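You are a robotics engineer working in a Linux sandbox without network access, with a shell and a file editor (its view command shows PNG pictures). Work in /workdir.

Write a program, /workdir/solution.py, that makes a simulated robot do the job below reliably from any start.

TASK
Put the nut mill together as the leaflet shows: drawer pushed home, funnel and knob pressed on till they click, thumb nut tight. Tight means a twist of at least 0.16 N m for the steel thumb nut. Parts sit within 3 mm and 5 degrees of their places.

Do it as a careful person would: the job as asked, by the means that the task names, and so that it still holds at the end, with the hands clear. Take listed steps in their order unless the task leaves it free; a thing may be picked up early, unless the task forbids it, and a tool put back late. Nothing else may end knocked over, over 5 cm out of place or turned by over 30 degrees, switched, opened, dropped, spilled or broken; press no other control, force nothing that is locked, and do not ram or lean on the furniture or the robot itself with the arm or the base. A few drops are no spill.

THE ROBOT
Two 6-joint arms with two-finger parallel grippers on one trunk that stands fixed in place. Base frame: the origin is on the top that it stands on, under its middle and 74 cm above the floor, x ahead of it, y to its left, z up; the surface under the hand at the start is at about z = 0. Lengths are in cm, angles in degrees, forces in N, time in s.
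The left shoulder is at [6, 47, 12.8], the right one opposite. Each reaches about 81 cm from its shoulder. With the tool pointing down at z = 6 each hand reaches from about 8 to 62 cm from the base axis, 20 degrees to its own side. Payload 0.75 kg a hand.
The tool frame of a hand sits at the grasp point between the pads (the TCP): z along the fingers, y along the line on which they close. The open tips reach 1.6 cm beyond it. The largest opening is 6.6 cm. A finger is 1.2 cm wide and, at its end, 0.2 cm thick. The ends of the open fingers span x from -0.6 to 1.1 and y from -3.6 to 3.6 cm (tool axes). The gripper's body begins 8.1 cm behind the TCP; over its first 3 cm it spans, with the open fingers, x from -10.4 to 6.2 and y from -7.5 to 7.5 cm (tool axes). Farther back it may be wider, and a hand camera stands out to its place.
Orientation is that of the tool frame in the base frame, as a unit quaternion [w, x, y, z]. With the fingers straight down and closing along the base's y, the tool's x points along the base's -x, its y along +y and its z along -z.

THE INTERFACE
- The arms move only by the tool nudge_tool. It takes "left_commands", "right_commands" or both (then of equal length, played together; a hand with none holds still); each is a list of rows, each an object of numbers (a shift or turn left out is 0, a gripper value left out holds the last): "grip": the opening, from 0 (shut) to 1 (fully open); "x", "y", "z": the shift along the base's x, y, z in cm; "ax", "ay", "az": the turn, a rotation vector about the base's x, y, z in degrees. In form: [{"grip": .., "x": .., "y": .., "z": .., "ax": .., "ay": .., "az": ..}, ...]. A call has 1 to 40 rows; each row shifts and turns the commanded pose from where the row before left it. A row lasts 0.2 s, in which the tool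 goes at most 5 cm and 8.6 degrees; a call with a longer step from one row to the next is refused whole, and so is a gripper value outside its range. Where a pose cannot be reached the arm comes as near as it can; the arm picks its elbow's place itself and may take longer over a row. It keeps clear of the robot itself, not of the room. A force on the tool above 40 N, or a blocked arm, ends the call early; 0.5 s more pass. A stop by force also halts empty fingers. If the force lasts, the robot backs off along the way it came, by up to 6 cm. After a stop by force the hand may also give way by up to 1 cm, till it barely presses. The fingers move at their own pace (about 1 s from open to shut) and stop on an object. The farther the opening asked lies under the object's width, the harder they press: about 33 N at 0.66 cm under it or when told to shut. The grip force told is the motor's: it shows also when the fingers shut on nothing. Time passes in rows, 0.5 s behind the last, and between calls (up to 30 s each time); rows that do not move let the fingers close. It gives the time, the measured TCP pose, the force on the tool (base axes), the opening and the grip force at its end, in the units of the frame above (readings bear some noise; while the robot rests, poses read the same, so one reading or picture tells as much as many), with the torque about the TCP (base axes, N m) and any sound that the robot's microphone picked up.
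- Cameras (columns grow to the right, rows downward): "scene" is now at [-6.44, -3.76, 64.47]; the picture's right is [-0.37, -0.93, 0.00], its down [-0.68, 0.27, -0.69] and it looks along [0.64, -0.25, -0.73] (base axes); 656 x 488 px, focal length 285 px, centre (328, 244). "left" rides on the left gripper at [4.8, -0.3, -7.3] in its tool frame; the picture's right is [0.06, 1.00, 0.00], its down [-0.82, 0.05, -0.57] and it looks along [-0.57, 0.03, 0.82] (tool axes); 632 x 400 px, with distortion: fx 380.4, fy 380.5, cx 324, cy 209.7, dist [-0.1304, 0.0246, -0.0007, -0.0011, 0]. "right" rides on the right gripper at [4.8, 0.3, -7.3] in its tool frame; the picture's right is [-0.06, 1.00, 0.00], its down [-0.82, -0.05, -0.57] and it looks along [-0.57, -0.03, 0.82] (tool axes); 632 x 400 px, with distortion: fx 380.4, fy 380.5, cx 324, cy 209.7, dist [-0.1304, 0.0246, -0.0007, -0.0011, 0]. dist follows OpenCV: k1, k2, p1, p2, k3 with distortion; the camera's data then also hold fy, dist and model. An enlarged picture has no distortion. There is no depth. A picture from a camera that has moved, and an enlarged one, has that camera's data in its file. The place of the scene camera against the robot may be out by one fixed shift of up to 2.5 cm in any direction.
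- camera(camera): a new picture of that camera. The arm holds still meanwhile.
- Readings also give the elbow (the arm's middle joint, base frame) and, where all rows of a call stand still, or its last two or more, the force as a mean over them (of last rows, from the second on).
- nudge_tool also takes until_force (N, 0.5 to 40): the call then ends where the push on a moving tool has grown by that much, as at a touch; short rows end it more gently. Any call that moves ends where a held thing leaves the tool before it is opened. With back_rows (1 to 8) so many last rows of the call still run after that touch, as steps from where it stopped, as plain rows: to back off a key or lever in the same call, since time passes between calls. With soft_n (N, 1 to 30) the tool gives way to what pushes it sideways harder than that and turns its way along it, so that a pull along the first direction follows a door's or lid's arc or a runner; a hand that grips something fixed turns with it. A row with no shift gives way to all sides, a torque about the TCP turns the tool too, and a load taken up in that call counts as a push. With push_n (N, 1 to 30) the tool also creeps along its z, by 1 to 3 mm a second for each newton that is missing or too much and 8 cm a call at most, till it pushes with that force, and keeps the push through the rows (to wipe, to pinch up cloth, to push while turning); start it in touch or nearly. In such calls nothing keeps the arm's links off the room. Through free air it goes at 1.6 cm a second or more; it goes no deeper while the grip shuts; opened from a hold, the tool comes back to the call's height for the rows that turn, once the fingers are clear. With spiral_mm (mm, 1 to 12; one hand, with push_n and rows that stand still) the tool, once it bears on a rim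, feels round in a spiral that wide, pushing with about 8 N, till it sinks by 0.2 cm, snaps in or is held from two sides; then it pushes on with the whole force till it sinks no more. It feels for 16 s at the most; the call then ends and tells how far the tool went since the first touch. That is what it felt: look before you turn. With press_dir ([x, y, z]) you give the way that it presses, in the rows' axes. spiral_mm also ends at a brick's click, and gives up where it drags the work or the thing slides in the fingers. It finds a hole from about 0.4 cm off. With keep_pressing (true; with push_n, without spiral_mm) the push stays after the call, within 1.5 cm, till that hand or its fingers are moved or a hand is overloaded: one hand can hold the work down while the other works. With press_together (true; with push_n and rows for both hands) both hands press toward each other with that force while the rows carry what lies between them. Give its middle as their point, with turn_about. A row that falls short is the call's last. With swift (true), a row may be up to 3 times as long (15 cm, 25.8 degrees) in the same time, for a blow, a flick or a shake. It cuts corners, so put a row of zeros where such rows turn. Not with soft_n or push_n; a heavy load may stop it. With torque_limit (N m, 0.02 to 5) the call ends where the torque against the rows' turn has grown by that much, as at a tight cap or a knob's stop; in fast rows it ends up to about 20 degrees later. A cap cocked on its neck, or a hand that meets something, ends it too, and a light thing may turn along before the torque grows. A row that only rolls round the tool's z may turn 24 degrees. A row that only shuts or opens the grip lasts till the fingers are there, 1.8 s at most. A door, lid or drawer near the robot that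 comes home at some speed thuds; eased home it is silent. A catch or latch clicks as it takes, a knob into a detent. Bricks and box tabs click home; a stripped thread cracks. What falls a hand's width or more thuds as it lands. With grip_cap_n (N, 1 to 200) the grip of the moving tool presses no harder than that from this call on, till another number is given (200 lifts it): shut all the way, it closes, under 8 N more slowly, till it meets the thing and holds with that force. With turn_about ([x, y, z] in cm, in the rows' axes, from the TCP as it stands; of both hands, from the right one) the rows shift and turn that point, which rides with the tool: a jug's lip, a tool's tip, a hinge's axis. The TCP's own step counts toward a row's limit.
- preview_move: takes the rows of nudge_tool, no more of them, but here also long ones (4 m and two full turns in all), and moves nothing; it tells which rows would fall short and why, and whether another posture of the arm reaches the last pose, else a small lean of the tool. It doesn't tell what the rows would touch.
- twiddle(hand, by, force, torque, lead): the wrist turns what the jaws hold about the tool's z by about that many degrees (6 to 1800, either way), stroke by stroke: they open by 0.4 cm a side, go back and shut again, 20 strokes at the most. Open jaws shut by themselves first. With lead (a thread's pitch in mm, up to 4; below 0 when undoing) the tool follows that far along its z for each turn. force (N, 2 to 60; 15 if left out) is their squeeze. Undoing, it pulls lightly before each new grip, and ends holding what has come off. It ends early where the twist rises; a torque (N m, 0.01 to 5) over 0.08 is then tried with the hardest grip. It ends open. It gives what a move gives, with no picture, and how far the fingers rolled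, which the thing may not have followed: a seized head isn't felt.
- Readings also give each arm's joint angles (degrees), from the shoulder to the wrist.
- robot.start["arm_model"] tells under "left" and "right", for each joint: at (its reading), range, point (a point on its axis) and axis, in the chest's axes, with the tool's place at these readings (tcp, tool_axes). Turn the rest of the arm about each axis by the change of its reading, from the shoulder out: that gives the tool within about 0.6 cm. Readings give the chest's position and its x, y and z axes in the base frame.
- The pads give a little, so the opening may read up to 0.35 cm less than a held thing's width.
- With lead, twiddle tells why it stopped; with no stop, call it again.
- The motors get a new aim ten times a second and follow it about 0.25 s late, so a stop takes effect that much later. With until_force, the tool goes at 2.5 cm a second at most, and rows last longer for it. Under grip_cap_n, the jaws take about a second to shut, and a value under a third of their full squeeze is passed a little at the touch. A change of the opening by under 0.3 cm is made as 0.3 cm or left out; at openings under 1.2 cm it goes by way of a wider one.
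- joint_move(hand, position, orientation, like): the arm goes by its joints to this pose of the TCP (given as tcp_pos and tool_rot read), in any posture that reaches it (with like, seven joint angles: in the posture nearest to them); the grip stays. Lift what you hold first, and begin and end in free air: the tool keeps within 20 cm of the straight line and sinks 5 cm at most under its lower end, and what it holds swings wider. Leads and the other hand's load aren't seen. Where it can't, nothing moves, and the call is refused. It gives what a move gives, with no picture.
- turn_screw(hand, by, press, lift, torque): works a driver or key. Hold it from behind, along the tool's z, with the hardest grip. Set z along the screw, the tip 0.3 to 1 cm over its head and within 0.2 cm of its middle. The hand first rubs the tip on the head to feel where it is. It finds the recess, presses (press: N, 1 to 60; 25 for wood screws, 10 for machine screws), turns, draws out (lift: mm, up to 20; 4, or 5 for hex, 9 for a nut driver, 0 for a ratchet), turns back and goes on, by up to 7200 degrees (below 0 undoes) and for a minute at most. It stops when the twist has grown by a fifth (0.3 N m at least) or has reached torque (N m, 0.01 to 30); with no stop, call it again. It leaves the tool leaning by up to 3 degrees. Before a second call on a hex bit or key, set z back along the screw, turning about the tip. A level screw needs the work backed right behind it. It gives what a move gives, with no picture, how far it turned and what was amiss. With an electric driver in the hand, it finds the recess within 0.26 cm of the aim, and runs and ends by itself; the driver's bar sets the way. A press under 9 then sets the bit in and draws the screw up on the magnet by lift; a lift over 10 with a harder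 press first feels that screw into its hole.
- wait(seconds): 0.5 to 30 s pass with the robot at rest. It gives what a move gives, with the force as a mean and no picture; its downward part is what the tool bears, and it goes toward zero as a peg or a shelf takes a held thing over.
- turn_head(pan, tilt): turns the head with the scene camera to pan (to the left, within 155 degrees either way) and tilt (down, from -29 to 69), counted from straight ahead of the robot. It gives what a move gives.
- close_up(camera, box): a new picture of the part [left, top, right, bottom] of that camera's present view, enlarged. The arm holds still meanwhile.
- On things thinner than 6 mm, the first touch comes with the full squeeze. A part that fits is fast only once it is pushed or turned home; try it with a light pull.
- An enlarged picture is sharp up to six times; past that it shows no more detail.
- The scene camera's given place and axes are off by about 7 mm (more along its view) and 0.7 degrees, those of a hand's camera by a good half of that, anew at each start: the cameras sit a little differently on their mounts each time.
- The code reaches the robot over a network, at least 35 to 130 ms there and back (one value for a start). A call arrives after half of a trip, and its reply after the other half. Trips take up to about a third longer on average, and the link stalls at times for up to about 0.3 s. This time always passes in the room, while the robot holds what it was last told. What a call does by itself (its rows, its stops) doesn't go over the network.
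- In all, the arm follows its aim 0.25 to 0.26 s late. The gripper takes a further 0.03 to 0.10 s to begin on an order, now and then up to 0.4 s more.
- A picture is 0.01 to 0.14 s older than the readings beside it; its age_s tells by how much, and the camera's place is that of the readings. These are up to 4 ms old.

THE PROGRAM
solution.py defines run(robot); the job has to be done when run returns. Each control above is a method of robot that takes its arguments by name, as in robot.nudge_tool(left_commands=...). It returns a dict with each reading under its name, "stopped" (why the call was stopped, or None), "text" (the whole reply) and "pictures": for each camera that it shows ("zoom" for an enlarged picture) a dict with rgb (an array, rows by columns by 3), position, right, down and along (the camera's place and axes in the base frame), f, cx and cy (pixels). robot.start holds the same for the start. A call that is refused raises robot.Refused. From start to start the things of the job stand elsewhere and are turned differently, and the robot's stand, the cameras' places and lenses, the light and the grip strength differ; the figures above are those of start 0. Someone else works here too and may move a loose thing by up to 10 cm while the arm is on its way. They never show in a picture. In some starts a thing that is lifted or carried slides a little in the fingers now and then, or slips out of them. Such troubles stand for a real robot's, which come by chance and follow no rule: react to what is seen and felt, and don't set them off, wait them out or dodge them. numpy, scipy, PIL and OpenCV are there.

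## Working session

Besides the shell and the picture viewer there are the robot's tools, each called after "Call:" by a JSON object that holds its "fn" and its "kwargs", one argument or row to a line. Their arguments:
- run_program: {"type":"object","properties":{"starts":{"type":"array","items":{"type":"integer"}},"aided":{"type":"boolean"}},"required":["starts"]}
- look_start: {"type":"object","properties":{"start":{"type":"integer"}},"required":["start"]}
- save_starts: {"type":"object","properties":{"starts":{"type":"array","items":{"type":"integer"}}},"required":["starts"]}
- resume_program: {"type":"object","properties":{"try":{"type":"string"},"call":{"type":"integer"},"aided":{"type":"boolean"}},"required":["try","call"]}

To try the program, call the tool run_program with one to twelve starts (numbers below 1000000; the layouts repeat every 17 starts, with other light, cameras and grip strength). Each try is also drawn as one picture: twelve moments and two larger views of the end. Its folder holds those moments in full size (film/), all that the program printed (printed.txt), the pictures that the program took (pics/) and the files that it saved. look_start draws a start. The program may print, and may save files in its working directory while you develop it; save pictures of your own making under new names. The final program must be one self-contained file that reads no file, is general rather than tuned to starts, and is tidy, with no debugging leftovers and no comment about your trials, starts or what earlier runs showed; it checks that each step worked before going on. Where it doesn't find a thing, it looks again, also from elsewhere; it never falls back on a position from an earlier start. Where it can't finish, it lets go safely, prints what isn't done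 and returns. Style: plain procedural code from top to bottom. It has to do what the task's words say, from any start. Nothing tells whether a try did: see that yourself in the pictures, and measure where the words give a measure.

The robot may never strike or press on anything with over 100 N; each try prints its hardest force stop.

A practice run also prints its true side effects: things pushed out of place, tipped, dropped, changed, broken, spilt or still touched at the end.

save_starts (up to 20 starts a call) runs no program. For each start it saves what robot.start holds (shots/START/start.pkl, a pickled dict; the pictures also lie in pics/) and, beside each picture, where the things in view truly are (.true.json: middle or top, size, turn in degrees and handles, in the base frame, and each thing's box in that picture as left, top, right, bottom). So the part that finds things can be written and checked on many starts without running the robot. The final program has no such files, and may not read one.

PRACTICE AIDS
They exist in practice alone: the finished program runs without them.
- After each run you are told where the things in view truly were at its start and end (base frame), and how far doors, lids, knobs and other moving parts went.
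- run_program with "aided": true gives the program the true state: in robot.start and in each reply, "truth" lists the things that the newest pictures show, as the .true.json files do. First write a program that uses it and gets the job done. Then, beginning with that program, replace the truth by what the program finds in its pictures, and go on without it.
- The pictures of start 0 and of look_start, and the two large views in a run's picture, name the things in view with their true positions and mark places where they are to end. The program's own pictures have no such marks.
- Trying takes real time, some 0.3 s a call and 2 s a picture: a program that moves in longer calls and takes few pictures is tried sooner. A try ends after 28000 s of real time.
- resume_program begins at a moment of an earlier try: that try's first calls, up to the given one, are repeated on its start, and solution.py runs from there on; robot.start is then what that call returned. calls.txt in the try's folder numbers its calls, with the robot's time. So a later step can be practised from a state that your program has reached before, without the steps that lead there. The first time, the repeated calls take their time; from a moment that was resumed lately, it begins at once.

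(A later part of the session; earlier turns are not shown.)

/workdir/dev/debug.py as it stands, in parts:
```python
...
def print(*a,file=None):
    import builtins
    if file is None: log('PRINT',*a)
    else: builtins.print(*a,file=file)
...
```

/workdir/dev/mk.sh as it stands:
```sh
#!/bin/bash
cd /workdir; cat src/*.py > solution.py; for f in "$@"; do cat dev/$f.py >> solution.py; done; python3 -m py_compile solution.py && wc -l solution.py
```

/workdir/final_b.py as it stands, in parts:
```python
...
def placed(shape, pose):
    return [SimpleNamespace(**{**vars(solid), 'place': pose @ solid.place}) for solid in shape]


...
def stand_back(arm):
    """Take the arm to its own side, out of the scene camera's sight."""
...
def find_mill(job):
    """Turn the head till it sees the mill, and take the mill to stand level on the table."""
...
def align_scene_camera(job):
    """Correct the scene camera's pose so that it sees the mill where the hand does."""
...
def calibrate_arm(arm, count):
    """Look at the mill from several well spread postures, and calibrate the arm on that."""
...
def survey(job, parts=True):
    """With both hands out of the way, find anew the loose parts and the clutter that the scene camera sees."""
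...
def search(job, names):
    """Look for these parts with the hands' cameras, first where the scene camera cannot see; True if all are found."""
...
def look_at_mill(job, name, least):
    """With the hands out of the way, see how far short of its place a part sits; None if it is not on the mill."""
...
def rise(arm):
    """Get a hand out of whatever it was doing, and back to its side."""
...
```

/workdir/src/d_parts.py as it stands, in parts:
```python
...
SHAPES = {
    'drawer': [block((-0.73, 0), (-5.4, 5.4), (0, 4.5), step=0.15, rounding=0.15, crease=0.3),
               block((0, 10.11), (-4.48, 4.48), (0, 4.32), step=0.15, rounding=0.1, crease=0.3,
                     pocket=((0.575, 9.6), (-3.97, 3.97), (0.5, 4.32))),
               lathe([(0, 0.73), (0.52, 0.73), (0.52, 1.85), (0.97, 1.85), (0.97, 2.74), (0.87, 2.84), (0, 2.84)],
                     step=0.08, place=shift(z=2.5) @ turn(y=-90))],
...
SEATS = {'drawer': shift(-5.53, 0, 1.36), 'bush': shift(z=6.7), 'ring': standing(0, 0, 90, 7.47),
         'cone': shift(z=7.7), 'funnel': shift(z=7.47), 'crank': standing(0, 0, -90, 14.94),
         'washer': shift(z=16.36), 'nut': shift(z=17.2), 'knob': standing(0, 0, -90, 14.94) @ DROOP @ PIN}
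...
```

```bash
cd /workdir && cat src/g_find.py | sed -n 145,371p
```

```text
            fits.append(fit)
    return best_fit(fits, by='merit')


def missing_parts(job):
    return [name for name in SEATS if name not in (*job.place, job.left.held, job.right.held)]


def spot_part(job, view, name, patch):
    """The best fit of a part to a patch of the table; its support counts for less where little of it shows."""
    height, eye, middle = POINTS[name][:, 2].mean(), view.pose[:3, 3], patch.mean(0)
    radius = np.linalg.norm(patch - middle, axis=1).max() + 1.0 + height
    fit = fit_any_way(job, view, name, middle + (eye - middle) * [1, 1, 0] * height / eye[2], radius)
    if fit.support > 0.4:
        whole = len(visible_edges(SimpleNamespace(**{**vars(view), 'blockers': []}), SHAPES[name], fit.pose).point)
        shown = fit.count / (whole + 1) * in_picture(view, pixels(view, moved(fit.pose, POINTS[name]))).mean()
        fit.support *= min(1.0, 0.4 + shown) * in_work_area(fit.pose[:3, 3])
    return fit


def patches(view, tone):
    """The patches of one tone in the work area, as points on the table: large ones first, but huge ones last."""
    found = []
    for kinds in ((WARM,), (SHADE, DARK), (PALE,)):
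        count, labels = cv2.connectedComponents(tidied(np.isin(tone, kinds), 5))
        for label in range(1, count):
            patch = ground_spot(view, np.argwhere(labels == label)[:, ::-1], 0.0)
            each = (np.linalg.norm(patch.mean(0) - view.pose[:3, 3]) / view.focal[0]) ** 2
            inside = patch[in_work_area(patch)]
            if len(inside) * each > 0.4 and stands_free(tone, labels == label):
                found.append((len(patch) * each, WARM in kinds, inside, each))
    return [item[1:] for item in sorted(found, key=lambda item: (item[0] > 200, -item[0]))]


def is_mirage(job, name, pose):
    """Whether a hand has twice looked for the part there in vain."""
    return sum(np.linalg.norm(pose[:2, 3] - spot) < 2 for spot in job.mirages[name]) >= 2


def is_credible(job, view, tone, name, fit, spots=None):
    """Whether a fit has the part's tone, and either clear edges or the extent of the patch with these pixels.

    The cone mirrors the table and may have any tone.
    """
    if fit.support < 0.6 or fit.merit < 15 or is_mirage(job, name, fit.pose):
        return False
    thing = [(SHAPES[name], fit.pose)]
    outline = silhouette(view, thing)
    shown = tone[outline & (tone != KNOWN)]
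    toned = name == 'cone' or np.sum(shown == WARM if name in WARM_PARTS else shown > WARM) > len(shown) / 4
    covers = spots is not None and silhouette(view, thing, 0.25)[spots[:, 1], spots[:, 0]].mean() > 0.85
    clear = fit.support > 0.7 and fit.score > 0.42
    return toned and stands_free(tone, outline) and (clear or covers and fit.score > 0.36)


def among_things(job, view):
    """A view in which the known things hide what lies behind them, and their own edges do not count."""
    things = things_in_sight(job)
    bare = silhouette(view, [(FOOT_FACE, job.mill)]) & ~silhouette(view, [(MILL[1:], job.mill)] + things[1:], 0.1)
    return SimpleNamespace(**{**vars(view), 'blockers': view.blockers + things,
                              'free': view.free * (bare | ~silhouette(view, things, 0.1))})


def outlines(job, view, tone, name):
    """The few poses in which a part's outline shows best on the open table, away from known and large things."""
    _, labels, stats, _ = cv2.connectedComponentsWithStats(tidied(tone > TABLE, 5))
    large = (labels > 0) & (stats[labels, cv2.CC_STAT_AREA] * (view.pose[2, 3] / view.focal[0]) ** 2 > 40)
    view = among_things(job, view)
    view.free *= ~ndimage.binary_dilation(large | (tone == KNOWN), iterations=2)
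    found, best = [], []
    for spot in table_grid(WORK_AREA[0] + 4, WORK_AREA[1], 10.0).reshape(-1, 3):
        if in_picture(view, pixels(view, spot), -20):
            for pose, yaws in ways_to_rest(job, name, spot):
                found += slid_poses(view, name, [turn_about(spot, z=yaw) @ pose for yaw in yaws[::2]], 7)
    for score, pose, _ in sorted(found, key=lambda each: -each[0]):
        apart = all(np.linalg.norm((pose - other)[:2, 3]) > 2 for other in best)
        best += [pose] * bool(score > 0.17 and apart and in_work_area(pose[:3, 3]))
    return best[:3]


def note_part(job, view, tone, name, pose):
    job.place[name] = pose
    tone[silhouette(view, [(SHAPES[name], pose)], 0.35)] = KNOWN


def spot_parts(job, view, look):
    """Look closely, by `look`, for the missing parts: at each patch that is not table, then at likely outlines."""
    tone = tones(view, silhouette(view, view.blockers + things_in_sight(job), 0.35) | (view.free < 1))
    for warm, patch, pixel_area in patches(view, tone):
        close = None
        while True:
            spots = np.round(pixels(view, patch)).astype(int).clip(0, view.size - 1)
            unexplained = tone[spots[:, 1], spots[:, 0]] != KNOWN
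            patch, spots = patch[unexplained], spots[unexplained]
            names = [name for name in missing_parts(job) if (name in WARM_PARTS) == warm
                     and len(patch) * pixel_area > 0.3 + 0.015 * np.ptp(POINTS[name]) ** 2]
            if not names:
                break
            close = close or look(padded(patch, 2.5))
            sight = among_things(job, close)
            fits = {name: spot_part(job, sight, name, patch) for name in names}
            fits = {name: fit for name, fit in fits.items() if is_credible(job, view, tone, name, fit, spots)}
            if not fits:
                break
            name = max(fits, key=lambda each: fits[each].merit)
            note_part(job, view, tone, name, fits[name].pose)
    for name in missing_parts(job):
        for pose in outlines(job, view, tone, name):
            patch = ground_spot(view, pixels(view, moved(pose, POINTS[name])), 0.0)
            fit = spot_part(job, among_things(job, look(padded(patch, 2.5))), name, patch)
            if is_credible(job, view, tone, name, fit):
                note_part(job, view, tone, name, fit.pose)
                break


def spot_on_mill(job, view):
    """Look for the missing parts on the mill's foot and top, where they may have fallen."""
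    things = things_in_sight(job)
    view.blockers = view.blockers + things
    view.free = view.free * ~silhouette(view, things[1:] + [(COLLAR, job.mill)], 0.1)
    for name in missing_parts(job):
        fits = []
        for middle, half in LEDGES:
            for side in (-0.5, 0.5):
                fit = fit_any_way(job, view, name, moved(job.mill, middle + half * [0, side, 0]), half[0] + 1)
                if fit.support > 0.7 and not is_mirage(job, name, fit.pose):
                    centre = middle_of(name, inverse(job.mill) @ fit.pose)
                    fits += [fit] * bool(np.all(np.abs(centre - middle)[:2] < half[:2]))
        fit = best_fit(fits, by='merit')
        if fit.score > 0.48 and fit.merit > 25:
            job.place[name] = fit.pose


def map_clutter(job):
    """Take what else stands on the table for heaps that rise from their near edges, and keep their points."""
    view, step = job.overview, 1.0
    low, eye = np.array([-4.0, -56.0]), view.pose[:3, 3]
    ground = table_grid(low, (108, 66), step)
    spots = pixels(view, ground)
    known = silhouette(view, view.blockers + things_in_sight(job), 0.6)
    strange, covered = (colours(mask.astype(np.float32), spots) > 0.5 for mask in (tones(view, known) > TABLE, known))
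    heaps = tidied(strange & in_picture(view, spots), 5)
    _, labels, stats, _ = cv2.connectedComponentsWithStats(heaps)
    areas = stats[labels, cv2.CC_STAT_AREA] * heaps * step ** 2
    large = areas > 300
    for _ in range(30):
        large |= covered & (cv2.dilate(large.astype(np.uint8), np.ones((1, 3))) > 0)
    heaps = large | (areas > 15)
    job.specks = ground[~heaps & (areas > 2)]
    points = ground[heaps]
    inward, depth, inside = unit((eye - points) * [1, 1, 0]), np.full(len(points), step / 2), np.ones(len(points), bool)
    for distance in np.arange(step, 75, step):
        cells = np.round(((points + distance * inward)[:, :2] - low) / step).astype(int)
        inside &= heaps[tuple(np.clip(cells, 0, np.array(heaps.shape) - 1).T)]
        depth += step * inside
    away = np.linalg.norm((eye - points)[:, :2], axis=1)
    points = points + (eye - points) * (depth / (away + eye[2] / HEAP_SLOPE))[:, None]
    points = points[points[:, 0] < 72]
    job.clutter = np.vstack([points[np.unique(np.round(points / 1.5), axis=0, return_index=True)[1]], ROBOT_POINTS])


def is_still_there(job, name):
    """Whether a loose part shows where it was left; one that is hidden from the scene camera is taken to be there."""
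    pose, points = job.place[name], moved(job.place[name], POINTS[name])
    others = job.overview.blockers + things_in_sight(job, without=name)
    if hidden(others, points, job.overview.pose[:3, 3]).mean() > 0.3:
        return True
    view = scene_view(job, padded(points, 2.5))
    view.blockers = others
    fit = spun(view, name, fit_near(view, name, pose, 0.6, sink=0.15))
    return fit.support > 0.6 and fit.score > 0.38 and np.linalg.norm((fit.pose - pose)[:3, 3]) < 1.0


def survey(job, parts=True):
    """With both hands out of the way, find anew the loose parts and the clutter that the scene camera sees."""
    stand_back(job.right)
    stand_back(job.left)
    job.overview = scene_view(job)
    if parts:
        for name in list(job.place):
            if name not in job.fitted and short_of_seat(job, name) is None and not is_still_there(job, name):
                del job.place[name]
        view = scene_view(job, table_grid(*WORK_AREA, 4.0).reshape(-1, 3))
        spot_parts(job, view, lambda points: scene_view(job, points))
        if job.upset and missing_parts(job):
            spot_on_mill(job, mill_view(job))
    map_clutter(job)


def cells_in_sight(arm, angles, cells):
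    lens = lens_at(arm, pose_at(arm, angles))
    spots = pixels(lens, cells)
    seen = in_picture(lens, spots, 25) & (spots[:, 1] < lens.centre[1])
    seen &= np.linalg.norm(cells - lens.pose[:3, 3], axis=1) < 45
    seen[seen] = ~hidden(things_in_sight(arm.job), cells[seen], lens.pose[:3, 3])
    return seen


def search(job, names):
    """Look for these parts with the hands' cameras, first where the scene camera cannot see; True if all are found."""
    cells = table_grid(*WORK_AREA, 1.5).reshape(-1, 3) + (0, 0, 0.3)
    taken = hidden(things_in_sight(job) + [(ROBOT, np.eye(4))], cells, (30, -15, 1e4))
    cells = cells[~taken & (KDTree(job.clutter[:, :2]).query(cells[:, :2])[0] > 1.5)]
    doubt = np.where(hidden(things_in_sight(job), cells, job.overview.pose[:3, 3]), 1.0, 0.05)
    neighbours = KDTree(cells).query_ball_point(cells, 6)
    for _ in range(12):
        if all(name in job.place for name in names):
            break
        middle = np.argmax([doubt[near].sum() for near in neighbours])
        options = [(doubt[cells_in_sight(arm, angles, cells)].sum() / (1 + (arm is job.left)), arm, angles)
                   for arm in (job.right, job.left) if arm.sightings and arm.held is None
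                   for angles in viewpoints(arm, cells[middle], (24, 32), (-30, -15, 0, 15), (0, 20), 2.5)
                   if pose_at(arm, angles)[2, 3] > 14]
        doubt[neighbours[middle]] *= 0.5
        for _, arm, angles in sorted(options, key=lambda option: -option[0] * job.dice.uniform(0.8, 1.2))[:6]:
            path = clear_path(arm, angles)
            if path:
                stand_back(other_arm(arm))
                play_rows(arm, path)
                set_opening(arm, FULL_OPENING)
                view = hand_view(arm)
                view.blockers.append((ROBOT, np.eye(4)))
                spot_parts(job, view, lambda points: hand_view(arm, points, most=2.0))
                doubt[cells_in_sight(arm, angles, cells)] *= 0.02
                break
    survey(job, parts=False)
    return all(name in job.place for name in names)
```

```bash
cd /workdir && sed -n 90,242p src/f_look.py && sed -n 10,56p src/i_fit.py
```

```text
def upright(pose, z=0.0):
    return standing(*pose[:2, 3], heading(pose), z)


def mill_view(job):
    return scene_view(job, padded(moved(job.mill, MILL_POINTS), 0.5))


def mill_shape(job):
    return MILL + placed(SHAPES['funnel'], SEATS['funnel']) * ('funnel' in job.fitted)


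def sight_mill(view, shape, guess, yaws, radius):
    """The best fit of the mill to a view whose direction may be out by `radius` pixels."""
    fits = []
    for _, pose, (right, down) in slide_search(view, shape, [guess @ turn(z=yaw) for yaw in yaws], radius, 3, keep=5):
        swing = view.pose @ turn(*np.degrees([-down / view.focal[1], right / view.focal[0], 0])) @ inverse(view.pose)
        fits.append(fit_shape([view], shape, swing @ pose, [2, 2, 2, 5, 5, 5], reaches=(12, 12, 8, 5, 3, 3)))
        if fits[-1].support > 0.85:
            break
    return best_fit(fits)


def spot_mill(job):
    """The red mill's pose as the scene camera sees it, or None."""
    job.overview = view = scene_view(job)
    red, green, blue = np.moveaxis(view.soft, 2, 0)
    mask = (red > 1.9 * green + 4) & (green < 1.4 * blue + 6)
    _, _, stats, middles = cv2.connectedComponentsWithStats(mask.astype(np.uint8))
    for blob in 1 + np.argsort(-stats[1:, cv2.CC_STAT_AREA])[:3]:
        guess = standing(*ground_spot(view, middles[blob], 7.0)[0, :2])
        close = scene_view(job, padded(moved(guess, MILL_POINTS), 5))
        fit = sight_mill(close, mill_shape(job), guess, range(-180, 180, 6), 70)
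        if fit.support > 0.6:
            return fit.pose
    return None


def find_mill(job):
    """Turn the head till it sees the mill, and take the mill to stand level on the table."""
    job.scene_fix = np.eye(4)
    for pan, tilt in ((-12, 60), (-35, 55), (15, 55)):
        call(job, 'turn_head', pan=pan, tilt=tilt)
        seen = spot_mill(job)
        if seen is not None:
            job.mill = upright(seen)
            return align_scene_camera(job)
    raise Trouble('the mill is not to be seen')


def refind_mill(job):
    """Make sure of the mill's pose, which may have been moved."""
    if not follow_mill(job, mill_view(job), 7.0):
        seen = spot_mill(job)
        if seen is None:
            raise Trouble('the mill is not to be seen')
        move_mill(job, upright(seen))


def follow_mill(job, view, height):
    """Measure the mill anew, as seen at this height of its shaft; False if it is not where it was."""
    blockers = view.blockers
    view.blockers = blockers + things_in_sight(job)[1:]
    fit = best_fit(fit_shape([view], mill_shape(job), job.mill, [0.5, 0.5, 0.05, 0.1, 0.1, 1.5], reaches,
                             about=job.mill @ shift(z=height)) for reaches in ((5, 3, 3), (20, 12, 8, 5, 3, 3)))
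    view.blockers = blockers
    if fit.support > 0.55 and fit.count > 200:
        move_mill(job, upright(fit.pose @ shift(z=height)))
    return fit.support > 0.45 or fit.count < 100


def move_mill(job, pose):
    for name in job.fitted:
        job.place[name] = pose @ inverse(job.mill) @ job.place[name]
    job.mill = pose


def align_scene_camera(job):
    """Correct the scene camera's pose so that it sees the mill where the hand does."""
    view = scene_view(job, padded(moved(job.mill, MILL_POINTS), 4))
    first = sight_mill(view, MILL, job.mill, (-3, 0, 3), 90).pose
    fit = fit_shape([view], MILL, job.mill, [2, 2, 2, 0.7, 0.7, 0.7], (5, 3, 3), about=view.pose, first=first)
    if fit.support < 0.6:
        raise Trouble('the scene camera does not show the mill where the hand sees it')
    job.scene_fix = job.mill @ inverse(fit.pose) @ job.scene_fix
    job.overview = scene_view(job)


def whitener(fit, shift_floor, turn_floor):
    """The matrix that scales a pose error by how well the fit knows each of its directions."""
    spread = np.linalg.inv(fit.know) + np.diag(np.repeat([shift_floor, turn_floor], 3) ** 2)
    return np.linalg.cholesky(np.linalg.inv(spread)).T


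def sight_fingers(arm):
    """Measure where the camera sits on the hand by the outline of the fingers."""
    set_opening(arm, 4.6)
    view = photograph(arm.job, arm.hand)
    view.pose, shape = arm.given_mount, finger_edges(opening(arm))
    set_opening(arm, FULL_OPENING)
    across, slack = np.linspace(-0.8, 0.8, 5), [0.5] * 3 + [0.6] * 3
    fit = best_fit((fit_shape([view], shape, np.eye(4), slack, (20, 14, 8, 5, 3, 3), view.pose, shift(*seed))
                    for seed in itertools.product(across, across, (-0.6, 0, 0.6))), by='score')
    if fit.score > max(0.6, arm.finger_score):
        arm.finger_fit, arm.finger_score = (inverse(fit.pose) @ view.pose, whitener(fit, 0.02, 0.1)), fit.score


def calibrate(arm):
    """Solve for the joints' offsets and the camera's mount that explain all sightings of the mill."""
    job = arm.job
    base_doubt, mill_doubt = ([0.3, 0.3, 0.3], [3.0] * 3) if arm is job.right else ([2.0, 0.3, 0.3], [1e-3] * 3)
    doubt = np.r_[base_doubt, np.repeat([0.15, 0.5, 0.5, 1.0, 2.5], 3), mill_doubt]

    def residuals(x):
        base, mount, mill = motion(x[:6]), arm.given_mount @ motion(x[6:12]), arm.first_mill @ standing(*x[18:])
        errors = [weight @ numbers(inverse(base @ links(arm, angles + x[12:18])[1] @ mount @ seen) @ mill)
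                  for angles, seen, weight in arm.sightings]
        if arm.finger_fit is not None:
            errors.append(arm.finger_fit[1] @ numbers(inverse(mount) @ arm.finger_fit[0]))
        return np.concatenate(errors + [x / doubt])

    arm.unknowns = x = least_squares(residuals, arm.unknowns, loss='soft_l1', f_scale=2, x_scale=doubt, max_nfev=15).x
    arm.base, arm.mount, arm.offsets = motion(x[:6]), arm.given_mount @ motion(x[6:12]), x[12:18]
    job.mill = arm.first_mill @ standing(*x[18:])


def calibrate_arm(arm, count):
    """Look at the mill from several well spread postures, and calibrate the arm on that."""
    job = arm.job
    arm.first_mill, arm.unknowns, arm.sightings = job.mill, np.zeros(21), []
    leans = (0,) if arm is job.right else (0, 15, 30)
    choices = [angles for angles in viewpoints(arm, moved(job.mill, (-2, 0, 8)), (22, 29, 36), (-25, 0, 25), leans, 3.9)
               if pose_at(arm, angles)[2, 3] > 23]
    visited = [angles_now(arm)]
    for _ in range(2 * count):
        if len(arm.sightings) >= count or not choices:
            break
        apart = [min(np.linalg.norm((angles - old) * [2, 2, 2, 2, 2, 1]) for old in visited) for angles in choices]
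        visited.append(choices.pop(int(np.argmax(apart) if arm.sightings else np.argmin(apart))))
        path = clear_path(arm, visited[-1])
        if path is None:
            continue
        play_rows(arm, path)
        if arm.finger_score < 0.87:
            sight_fingers(arm)
        view = hand_view(arm)
        fit = sight_mill(view, MILL, job.mill, (-6, -3, 0, 3, 6), 90 if len(arm.sightings) < 2 else 40)
        if fit.support > 0.7:
            arm.sightings.append((view.angles, inverse(view.pose) @ fit.pose, whitener(fit, 0.03, 0.1)))
            calibrate(arm)
    if len(arm.sightings) < count - 2:
        raise Trouble(f'the {arm.hand} hand could not make out the mill')
SEAT_PLAY = {'drawer': [0.4, 0.15, 0.03, 0, 0, 1], 'ring': [0.08, 0.08, 0.3, 2, 2, 5],
             'cone': [0.05, 0.05, 0.3, 0.5, 0.5, 10], 'crank': [0.08, 0.08, 0.2, 1.5, 1.5, 10],
             'knob': [0.4, 0.4, 0.3, 2, 2, 0]}


def look_at_mill(job, name, least):
    """With the hands out of the way, see how far short of its place a part sits; None if it is not on the mill."""
    stand_back(job.right)
    stand_back(job.left)
    view = mill_view(job)
    if not follow_mill(job, view, 7.0):
        raise Trouble('the mill is not where it was')
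    if name == 'knob':
        view.blockers = things_in_sight(job, without='crank')
        refit_crank(job, view, job.place['crank'], [0.05, 0.05, 0.03, 0.5, 0.7, 10])
    view.blockers = things_in_sight(job, without=name)
    seat = nearest_seat(job, name, job.place.get(name, job.mill))
    if name == 'drawer':
        guesses = [seat @ shift(-out) for out in np.arange(0, 9.5, 0.5)]
    else:
        yaws = {'ring': (0, -30, 30, 60, 90, 120), 'cone': (0, -20, 20, 45), 'crank': (0, -8, 8)}.get(name, (0,))
        guesses = [seat @ shift(z=height) @ turn(z=yaw) @ (DROOP if name == 'crank' else np.eye(4))
                   for height in np.arange(0, ENTRY[name], 0.4) for yaw in yaws]
    play = SEAT_PLAY.get(name, [0.08, 0.08, 0.3, 2, 2, 0])
    fits = []
    for guess in guesses:
        fits.append(fit_shape([view], SHAPES[name], guess, play, (7, 4, 3)))
        if fits[-1].support > 0.85:
            break
    fit = best_fit(fits)
    if fit.support < least:
        return None
    job.place[name] = fit.pose
    return short_of_seat(job, name)


def refit_crank(job, view, about, slack):
    """Measure the crank anew, as it turns freely and hangs a little; False if too little of it shows."""
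    crank = job.place['crank']
    fit = best_fit(fit_shape([view], SHAPES['crank'], crank, slack, (12, 8, 5, 3), about, crank @ turn(z=yaw))
                   for yaw in np.array([0, -0.6, 0.6, -1.2, 1.2]) * slack[5])
    found = fit.support > 0.5 and fit.count > 60
    if found:
        job.place['crank'] = fit.pose
    return found
```

View /workdir/runs/064_start242/film.png

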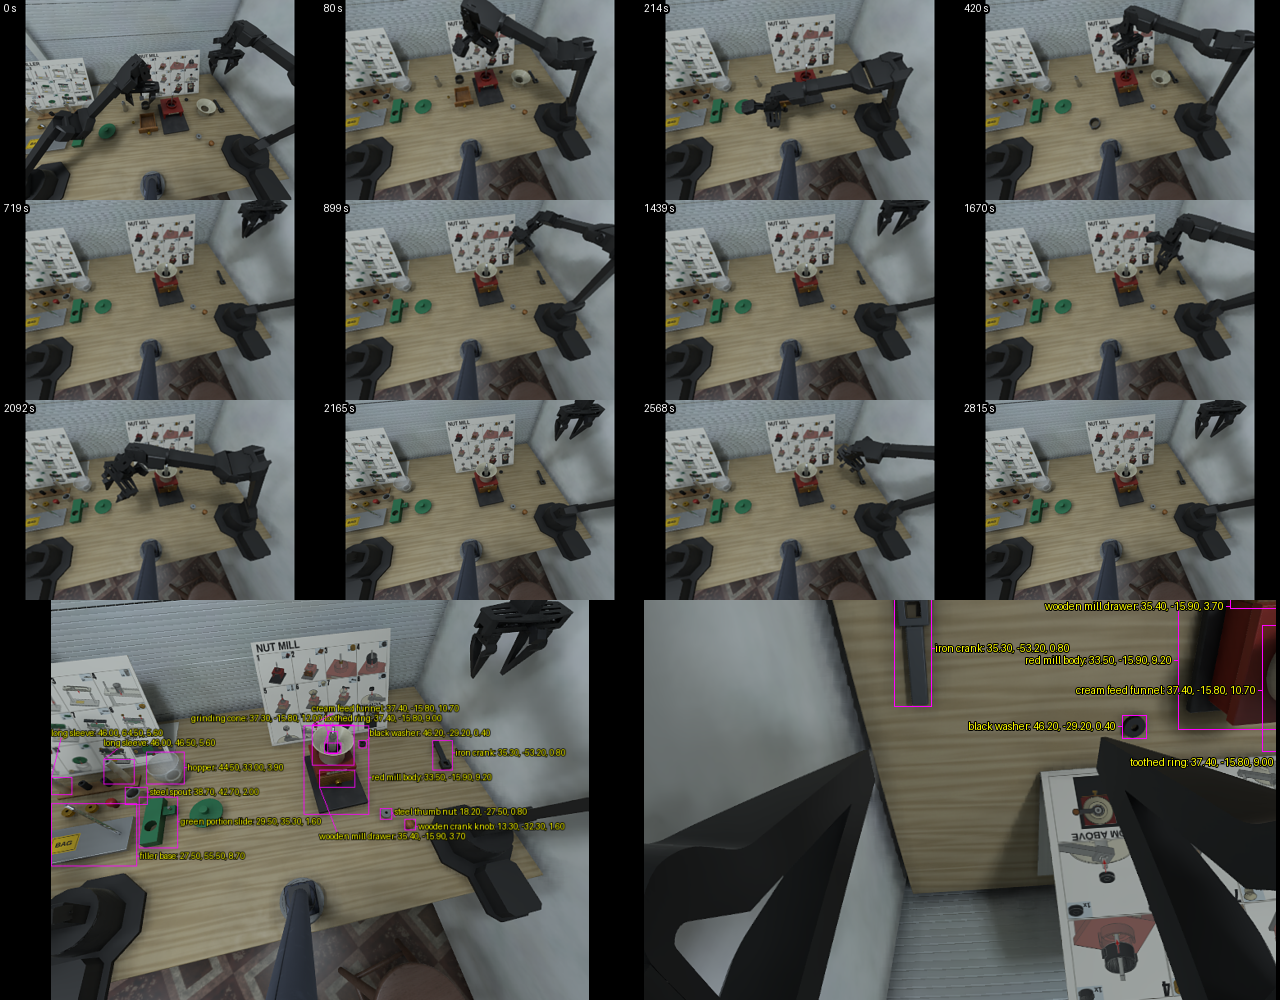

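```bash
cd /workdir && awk '$2>640 && $2<760' runs/064_start242/calls.txt | tr '\n' ';' | cut -c1-1500; cat > dev/e22.py <<'EOF'

_DONE=['drawer','ring','bush','cone','funnel']
_DONE=[n for n in SEATS if n in _DONE]
def get_ready(job):
    global MILL
    for arm in (job.left, job.right):
        rise(arm)
    job.place={}; job.upset=True
    old=MILL; MILL=MILL+placed(SHAPES['funnel'],SEATS['funnel'])
    find_mill(job)
    job.place={n:job.mill@SEATS[n] for n in _DONE}
    survey(job,parts=False)
    calibrate_arm(job.right,9)
    job.place={n:job.mill@SEATS[n] for n in _DONE}
    stand_back(job.right); align_scene_camera(job)
    calibrate_arm(job.left,6)
    MILL=old
    job.place={n:job.mill@SEATS[n] for n in _DONE}; job.fitted=list(_DONE)
    look_at_mill(job,'cone',0.2)
    survey(job)
    search(job,list(SEATS))
_i22=install
def install(job,name):
    if name not in _DONE: _i22(job,name)
EOF
dev/mk.sh debug hooks e22
```

```text
375 641.4 s nudge_tool;376 642.8 s nudge_tool;377 644.2 s nudge_tool;378 645.6 s nudge_tool;379 646.9 s nudge_tool;380 647.9 s nudge_tool;381 648.9 s nudge_tool;382 649.9 s nudge_tool;383 650.9 s nudge_tool;384 652.1 s nudge_tool;385 653.1 s nudge_tool;386 654.1 s nudge_tool;387 655.1 s nudge_tool;388 656.1 s nudge_tool;389 658.0 s nudge_tool;390 660.4 s nudge_tool;391 665.2 s nudge_tool;392 665.3 s close_up;393 669.8 s nudge_tool;394 671.2 s nudge_tool;395 673.4 s nudge_tool;396 674.4 s nudge_tool;397 675.4 s nudge_tool;398 676.5 s nudge_tool;399 677.5 s nudge_tool;400 678.5 s nudge_tool;401 679.5 s nudge_tool;402 680.5 s nudge_tool;403 681.5 s nudge_tool;404 682.5 s nudge_tool;405 683.5 s nudge_tool;406 684.5 s nudge_tool;407 685.5 s nudge_tool;408 688.1 s nudge_tool;409 692.4 s nudge_tool;410 692.5 s close_up;411 696.2 s nudge_tool;412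 697.2 s nudge_tool;413 697.3 s close_up;414 698.7 s nudge_tool;415 700.1 s nudge_tool;416 701.1 s nudge_tool;417 702.4 s nudge_tool;418 703.6 s nudge_tool;419 704.8 s nudge_tool;420 707.0 s nudge_tool;421 708.0 s nudge_tool;422 709.8 s nudge_tool;423 714.4 s nudge_tool;424 716.2 s nudge_tool;425 719.0 s nudge_tool;426 719.1 s close_up;427 719.5 s close_up;428 720.5 s camera;429 720.7 s close_up;430 720.9 s close_up;431 721.1 s close_up;432 721.3 s close_up;433 721.5 s close_up;434 724.6 s close_up;435 733.7 s nudge_tool;436 736.5 s nudge_tool;437 736.6 s close_up;438 737.0 s close_up;439 738.1 s camera;440 738.2 s close_up;441 738.4 s close_
2598 solution.py
```

Call:
{"fn": "resume_program", "kwargs": {
  "try": "064_start242",
  "call": 425,
  "aided": true
}}

```text
start 242: the program ran to its end; ended at 719 s after 0 calls; force stops 0; side effects: none; picture: runs/065_start242/film.png
truly, at the start (base frame, cm): red mill body middle [33.5, -15.9, 9.2], turned -88.0 degrees; wooden mill drawer middle [29.6, -0.5, 2.3], turned -90.0 degrees; toothed ring middle [44.5, -0.1, 1.5], turned 130.0 degrees; brass bush middle [33.0, 8.3, 0.5], turned -160.0 degrees; grinding cone middle [43.5, 13.2, 4.3], turned -122.0 degrees; iron crank middle [37.4, -48.8, 1.1], turned 1.0 degrees; black washer middle [46.2, -29.2, 0.4], turned 152.0 degrees; cream feed funnel middle [34.6, -37.3, 3.2], turned 106.0 degrees; wooden crank knob middle [13.3, -32.3, 1.6], turned -89.0 degrees; steel thumb nut middle [18.2, -27.5, 0.8], turned 20.0 degrees; green hopper lid middle [29.5, 23.0, 1.6], turned 90.0 degrees; leaflet middle [61.2, -19.4, 13.3], turned -90.0 degrees; hopper middle [44.5, 33.0, 3.9], turned 90.0 degrees; green portion slide middle [29.5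, 35.3, 1.6], turned 0.0 degrees
truly, at the end (base frame, cm): red mill body middle [33.5, -15.9, 9.2], turned -88.0 degrees; wooden mill drawer middle [35.4, -15.9, 3.7], turned -88.0 degrees; toothed ring middle [37.4, -15.8, 9.0], turned 92.0 degrees; brass bush middle [37.3, -15.9, 7.2], turned 114.0 degrees; grinding cone middle [37.3, -15.8, 12.0], turned -174.0 degrees; iron crank middle [35.3, -53.2, 0.8], turned -5.0 degrees; black washer middle [46.2, -29.2, 0.4], turned 152.0 degrees; cream feed funnel middle [37.4, -15.8, 10.7], turned 122.0 degrees; wooden crank knob middle [13.3, -32.3, 1.6], turned -89.0 degrees; steel thumb nut middle [18.2, -27.5, 0.8], turned 20.0 degrees; long sleeve middle [46.0, 46.5, 5.6], turned 90.0 degrees; steel spout middle [38.7, 42.7, 2.0], turned 90.0 degrees; filler base middle [27.5, 55.5, 8.7], turned -90.0 degrees; green portion slide middle [29.5, 35.3, 1.6], turned 0.0 degrees; hopper middle [44.5, 33.0, 3.9], turned 90.0 degrees; long sleeve middle [46.0, 64.5, 5.6], turned 90.0 degrees
 = make_view(start['pictures'][hand])
                     ~~~~~~~~~~~~~~~~~^^^^^^
KeyError: 'left'
```

```bash
cd /workdir && sed -n 35,50p src/e_arm.py && python3 - <<'EOF'
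import pickle,glob
f=glob.glob('shots/*/start.pkl')[0]; s=pickle.load(open(f,'rb')); print(f,s.keys())
EOF
ls shots | tr '\n' ' '
```

```text
def pose_of(reply, hand):
    w, x, y, z = reply[hand + '_tool_rot']
    return frame(reply[hand + '_tcp_pos'], Rotation.from_quat([x, y, z, w]).as_matrix())


def make_arm(job, hand):
    start = job.robot.start
    lens = make_view(start['pictures'][hand])
    mount = inverse(pose_of(start, hand)) @ lens.pose
    return SimpleNamespace(job=job, hand=hand, lens=lens, base=np.eye(4),
                           shoulder=np.array([6, 47 if hand == 'left' else -47, 12.82]),
                           offsets=np.zeros(6), lead=np.zeros(6), given_mount=mount, mount=mount,
                           sightings=[], finger_fit=None, finger_score=0.0, held=None, grip=None, grasp=None,
                           taken_from=None, fitting=False, failed=[])


shots/3/start.pkl dict_keys(['stopped', 'text', 'time', 'left_tcp_pos', 'left_tool_rot', 'left_wrist_force', 'left_moment', 'left_gripper_width', 'left_grip_force', 'left_joint angles', 'left_elbow', 'right_tcp_pos', 'right_tool_rot', 'right_wrist_force', 'right_moment', 'right_gripper_width', 'right_grip_force', 'right_joint angles', 'right_elbow', 'chest position', 'chest axes', 'head pan, tilt', 'pictures', 'arm_model'])
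0 1 10 11 12 13 14 15 16 2 3 4 5 6 7 8 9 
```

```bash
cd /workdir && cat >> dev/e22.py <<'EOF'
_ma22=make_arm
def make_arm(job,hand):
    r=job.robot.camera(camera=hand); job.robot.start.setdefault('pictures',{})[hand]=r['pictures'][hand]
    return _ma22(job,hand)
EOF
dev/mk.sh debug hooks e22
```

```text
2602 solution.py
```

Call:
{"fn": "resume_program", "kwargs": {
  "try": "064_start242",
  "call": 425,
  "aided": true
}}

```text
start 242: the program ran to its end; ended at 3008 s after 460 calls; force stops 0; side effects: none; picture: runs/066_start242/film.png
truly, at the start (base frame, cm): red mill body middle [33.5, -15.9, 9.2], turned -88.0 degrees; wooden mill drawer middle [29.6, -0.5, 2.3], turned -90.0 degrees; toothed ring middle [44.5, -0.1, 1.5], turned 130.0 degrees; brass bush middle [33.0, 8.3, 0.5], turned -160.0 degrees; grinding cone middle [43.5, 13.2, 4.3], turned -122.0 degrees; iron crank middle [37.4, -48.8, 1.1], turned 1.0 degrees; black washer middle [46.2, -29.2, 0.4], turned 152.0 degrees; cream feed funnel middle [34.6, -37.3, 3.2], turned 106.0 degrees; wooden crank knob middle [13.3, -32.3, 1.6], turned -89.0 degrees; steel thumb nut middle [18.2, -27.5, 0.8], turned 20.0 degrees; green hopper lid middle [29.5, 23.0, 1.6], turned 90.0 degrees; leaflet middle [61.2, -19.4, 13.3], turned -90.0 degrees; hopper middle [44.5, 33.0, 3.9], turned 90.0 degrees; green portion slide middle [29.5, 35.3, 1.6], turned 0.0 degrees
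truly, at the end (base frame, cm): red mill body middle [33.5, -15.9, 9.2], turned -88.0 degrees; wooden mill drawer middle [35.4, -15.9, 3.7], turned -88.0 degrees; toothed ring middle [37.4, -15.8, 9.0], turned 92.0 degrees; grinding cone middle [37.3, -15.8, 12.0], turned -174.0 degrees; iron crank middle [4.6, -3.1, 1.1], turned 64.0 degrees; black washer middle [46.2, -29.2, 0.4], turned 152.0 degrees; cream feed funnel middle [37.4, -15.8, 10.7], turned 122.0 degrees; wooden crank knob middle [13.3, -32.3, 1.6], turned -89.0 degrees; steel thumb nut middle [18.2, -27.5, 0.8], turned 20.0 degrees; long sleeve middle [46.0, 46.5, 5.6], turned 90.0 degrees; steel spout middle [38.7, 42.7, 2.0], turned 90.0 degrees; filler base middle [27.5, 55.5, 8.7], turned -90.0 degrees; green portion slide middle [29.5, 35.3, 1.6], turned 0.0 degrees; hopper middle [44.5, 33.0, 3.9], turned 90.0 degrees; long sleeve middle [46.0, 64.5, 5.6], turned 90.0 degrees; peg board middle [46.0, 55.5, 1.5], turned -90.0 degrees
```

```bash
cd /workdir && grep -v -E "^\[[0-9]+\] +(g|settle|advance) " runs/066_start242/log.txt | cut -c1-220 | head -120
```

```text
[8] clutter 3013 o 1
[30] cal right 9 -0.00 0.01 -0.18 -0.09 -0.22 0.00 -0.44 -0.12 -1.12 -0.01 -0.26 0.04 0.10 0.12 0.05 -0.30 -0.26 2.14 0.08 -0.86 -0.26
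[51] cal left 6 0.38 -0.50 -0.16 0.08 -0.34 -0.02 -0.14 -0.02 -0.29 -0.33 -0.10 0.07 -0.49 0.74 0.07 3.28 2.12 2.07 0.00 0.00 -0.00
[53] mill scene True 0.9 959 0.00 -0.00 0.01 o 2
[53] SEAT cone -0.09 sup 0.91 -0.01 -0.02 -0.09 0.06 -0.07 3.39 true ('-0.10 -0.03 0.00 -176.00', 0) o 3
[61] spot scene 55 cpu 18 ['crank 0.95@57(31,-53)', 'knob 0.92@59(13,-32)', 'nut 0.98@60(18,-27)', 'washer 0.96@61(46,-29)'] missing [] o 4
[61] OFF crank 0.07 0.00 2.34 -179.83 -0.16 -7.69
[61] clutter 2959 o 5
[62] clutter 2962 o 6
[62] ===== crank t 873.3 128
[62] relay crank right 8.46 -14.04 30 margin 0.6
[62] take right crank cost 14.2 [ -0.  -5. 144. -40.  27.  36.]
[64] fit_near crank 0.84 384 0.11 -0.16 -0.17 -0.36 o 7
[76] grip crank w 1.89 0.59 316 -0.05 0.02 0.04 0.01 -1.83 -0.02 o 8
[77] nudge_tool TEXT stopped in row 34 (right hand): the held thing left the tool; the commanded pose is now the measured one ['stopped in row 34 (right hand): the held thing left the tool; the commanded pose is now the 
[77] PRINT Trying again: the right arm was stopped: stopped in row 34 (right hand): the held thing left the tool; the commanded pose is now the measured one.
[83] mill scene True 0.9 962 -0.00 0.00 0.00 o 9
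[84] mill scene True 0.9 965 -0.00 0.00 -0.00 o 10
[84] SEAT crank None sup 0.23 0.00 0.00 0.00 0.00 0.00 0.00 true ('-10.22 -34.24 -14.94 152.00', 0) o 11
[91] spot scene 89 cpu 13 ['crank 0.80@91(3,-7)'] missing [] o 12
[91] clutter 2958 o 13
[91] ===== crank t 939.9 181
[91] NOWAY relay crank 0.6
[91] NOWAY relay crank 0.15
[91] NOWAY relay crank -0.3
[91] PRINT Trying again: the crank is out of reach.
[94] mill scene True 0.9 962 -0.00 -0.00 0.00 o 14
[95] mill scene True 0.9 964 0.00 0.00 0.00 o 15
[95] SEAT crank None sup 0.2 0.00 0.00 0.00 0.00 0.00 0.00 true ('-10.22 -34.24 -14.94 152.00', 0) o 16
[102] spot scene 100 cpu 10 ['crank 0.78@102(3,-7)'] missing [] o 17
[102] clutter 2961 o 18
[102] ===== crank t 962.4 206
[102] NOWAY relay crank 0.6
[102] NOWAY relay crank 0.15
[102] NOWAY relay crank -0.3
[102] PRINT Trying again: the crank is out of reach.
[105] mill scene True 0.9 962 0.00 -0.00 0.00 o 19
[106] mill scene True 0.9 963 0.00 -0.00 -0.00 o 20
[106] SEAT crank None sup 0.2 0.00 0.00 0.00 0.00 0.00 0.00 true ('-10.22 -34.24 -14.94 152.00', 0) o 21
[118] spot scene 111 cpu 89 ['crank 0.79@113(3,-7)', '@sweep crank [(22, 28), (3, -7), (23, 24)]', 'crank 0.80@117(3,-7)'] missing ['crank'] o 22
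[119] ONMILL 119 cpu 36 {} o 23
[119] clutter 2957 o 24
[119] ===== crank t 982.0 366
[128] spot right 122 cpu 84 ['@sweep crank [(28, 29), (32, 28), (2, 7)]'] missing ['crank'] o 25
[135] spot right 132 cpu 40 ['@sweep crank [(7, -33), (15, -32), (7, -30)]'] missing ['crank'] o 26
[142] spot right 138 cpu 43 ['crank 0.51@139(54,0)', '@sweep crank [(47, -16), (50, -17), (48, -5)]', 'crank 0.56@141(48,-14)'] missing ['crank'] o 27
[151] spot right 145 cpu 32 ['@sweep crank [(27, 23), (25, 24), (29, 16)]'] missing ['crank'] o 28
[158] spot right 154 cpu 79 ['crank 0.73@155(4,-7)', '@sweep crank [(-3, 17), (10, -1), (3, -7)]', 'crank 0.55@157(4,-7)', 'crank 0.71@158(6,-8)'] missing [] o 29
[158] OFF crank 0.19 -3.12 1.41 -62.67 0.90 8.51
[160] clutter 2967 o 30
[160] relay crank right 10.43 -15.78 60 margin 0.6
[160] take right crank cost 0.0 [ 76.  24. 101.  33.  61. -13.]
[162] fit_near crank 0.43 246 -0.57 0.27 0.63 -1.51 o 31
[162] PRINT Trying again: the crank needs another hold.
[162] ===== crank t 1376.7 831
[162] NOWAY relay crank 0.6
[162] NOWAY relay crank 0.15
[162] NOWAY relay crank -0.3
[162] PRINT Trying again: the crank is out of reach.
[167] mill scene True 0.9 960 0.00 -0.00 -0.00 o 32
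[168] mill scene True 0.9 960 -0.00 -0.00 -0.01 o 33
[168] SEAT crank None sup 0.2 0.00 0.00 0.00 0.00 0.00 0.00 true ('-10.22 -34.24 -14.94 152.00', 0) o 34
[180] spot scene 173 cpu 96 ['crank 0.79@175(3,-7)', '@sweep crank [(22, 28), (3, -7), (22, 26)]', 'crank 0.81@179(3,-7)'] missing ['crank'] o 35
[181] ONMILL 181 cpu 42 {} o 36
[181] clutter 2954 o 37
[181] ===== crank t 1405.2 1023
[190] spot right 184 cpu 89 ['crank 0.51@186(33,-24)', '@sweep crank [(28, 29), (51, 26), (30, 26)]'] missing ['crank'] o 38
[197] spot right 194 cpu 34 ['@sweep crank [(6, -33), (7, -30), (14, -33)]'] missing ['crank'] o 39
[204] spot right 200 cpu 36 ['@sweep crank [(38, 27), (37, 30), (40, 25)]'] missing ['crank'] o 40
[210] spot right 207 cpu 44 ['@sweep crank [(7, 2), (-1, 4), (-1, 1)]'] missing ['crank'] o 41
[217] spot right 214 cpu 55 ['@sweep crank [(55, -20), (53, -18), (57, -16)]'] missing ['crank'] o 42
[223] spot right 220 cpu 30 ['@sweep crank [(17, -56), (13, -56), (8, -50)]'] missing ['crank'] o 43
[232] spot right 226 cpu 38 ['@sweep crank [(27, 20), (31, 20), (29, 19)]'] missing ['crank'] o 44
[240] spot right 235 cpu 25 ['@sweep crank [(55, -41), (48, -39), (57, -41)]'] missing ['crank'] o 45
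[248] spot left 244 cpu 19 ['@sweep crank [(53, -1), (52, -8), (57, -4)]', 'crank 0.50@247(52,-7)'] missing ['crank'] o 46
[256] spot right 252 cpu 51 ['crank 0.59@253(49,-16)', '@sweep crank [(48, -16), (46, -18), (48, -29)]', 'crank 0.56@254(49,-16)', 'crank 0.55@255(49,-16)', 'crank 0.54@256(53,-28)'] missing ['crank'] o 47
[265] spot right 259 cpu 60 ['crank 0.53@262(54,0)', '@sweep crank [(33, 20), (39, 24), (49, -15)]', 'crank 0.50@265(50,-9)'] missing ['crank'] o 48
[272] spot right 269 cpu 22 ['@sweep crank [(11, -24), (11, -22), (5, -23)]'] missing ['crank'] o 49
[275] clutter 2959 o 50
[275] PRINT Trying again: the crank cannot be found.
[278] mill scene True 0.9 967 -0.00 0.00 0.00 o 51
[279] mill scene True 0.91 965 0.00 -0.00 0.00 o 52
[279] SEAT crank None sup 0.2 0.00 0.00 0.00 0.00 0.00 0.00 true ('-10.22 -34.24 -14.94 152.00', 0) o 53
[286] spot scene 284 cpu 9 ['crank 0.78@286(3,-7)'] missing [] o 54
[286] clutter 2956 o 55
[286] ===== crank t 2074.3 1905
[286] NOWAY relay crank 0.6
[286] NOWAY relay crank 0.15
[286] NOWAY relay crank -0.3
[286] PRINT Trying again: the crank is out of reach.
[289] mill scene True 0.9 963 0.00 -0.00 -0.00 o 56
[290] mill scene True 0.9 962 -0.00 0.00 0.00 o 57
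[290] SEAT crank None sup 0.2 0.00 0.00 0.00 0.00 0.00 0.00 true ('-10.22 -34.24 -14.94 152.00', 0) o 58
[297] spot scene 295 cpu 9 ['crank 0.79@297(3,-7)'] missing [] o 59
[297] clutter 2961 o 60
[297] ===== crank t 2092.4 1932
[297] NOWAY relay crank 0.6
[297] NOWAY relay crank 0.15
[297] NOWAY relay crank -0.3
[297] PRINT Trying again: the crank is out of reach.
[300] mill scene True 0.9 963 0.00 0.00 0.00 o 61
[301] mill scene True 0.9 963 0.00 -0.00 -0.00 o 62
[301] SEAT crank None sup 0.21 0.00 0.00 0.00 0.00 0.00 0.00 true ('-10.22 -34.24 -14.94 152.00', 0) o 63
[312] spot scene 306 cpu 76 ['crank 0.79@308(3,-7)', '@sweep crank [(22, 28), (3, -7), (23, 25)]', 'crank 0.80@311(3,-7)'] missing ['crank'] o 64
[313] ONMILL 313 cpu 33 {} o 65
[313] clutter 2952 o 66
[313] ===== crank t 2110.6 2087
[321] spot right 316 cpu 86 ['crank 0.63@318(53,-13)', '@sweep crank [(44, -13), (37, -8), (48, -20)]', 'crank 0.51@321(51,-28)'] missing ['crank'] o 67
[329] spot right 324 cpu 54 ['@sweep crank [(15, -33), (10, -27), (8, -6)]', 'crank 0.52@329(-1,4)'] missing ['crank'] o 68
[333] spot right 332 cpu 8 ['crank 0.67@333(54,-39)'] missing [] o 69
[333] OFF crank -6.43 -59.86 -0.01 0.00 0.00 26.79
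[335] clutter 2982 o 70
[335] relay crank right 12.00 -7.94 -90 margin 0.6
[335] take right crank cost 1.0 [ 7. 33. 84. 17. 62. 86.]
[337] fit_near crank 0.44 359 0.70 -1.17 -0.01 1.90 o 71
[337] PRINT Trying again: the crank is not where it was.
[342] mill scene True 0.91 963 -0.00 0.00 0.00 o 72
[343] mill scene True 0.9 962 -0.00 0.00 -0.00 o 73
[343] SEAT crank None sup 0.22 0.00 0.00 0.00 0.00 0.00 0.00 true ('-10.22 -34.24 -14.94 152.00', 0) o 74
[355] spot scene 348 cpu 78 ['crank 0.78@350(3,-7)', 'crank 0.53@352(49,-11)', '@sweep crank [(22, 28), (3, -7), (22, 26)]', 'crank 0.81@354(3,-7)'] missing ['crank'] o 75
```

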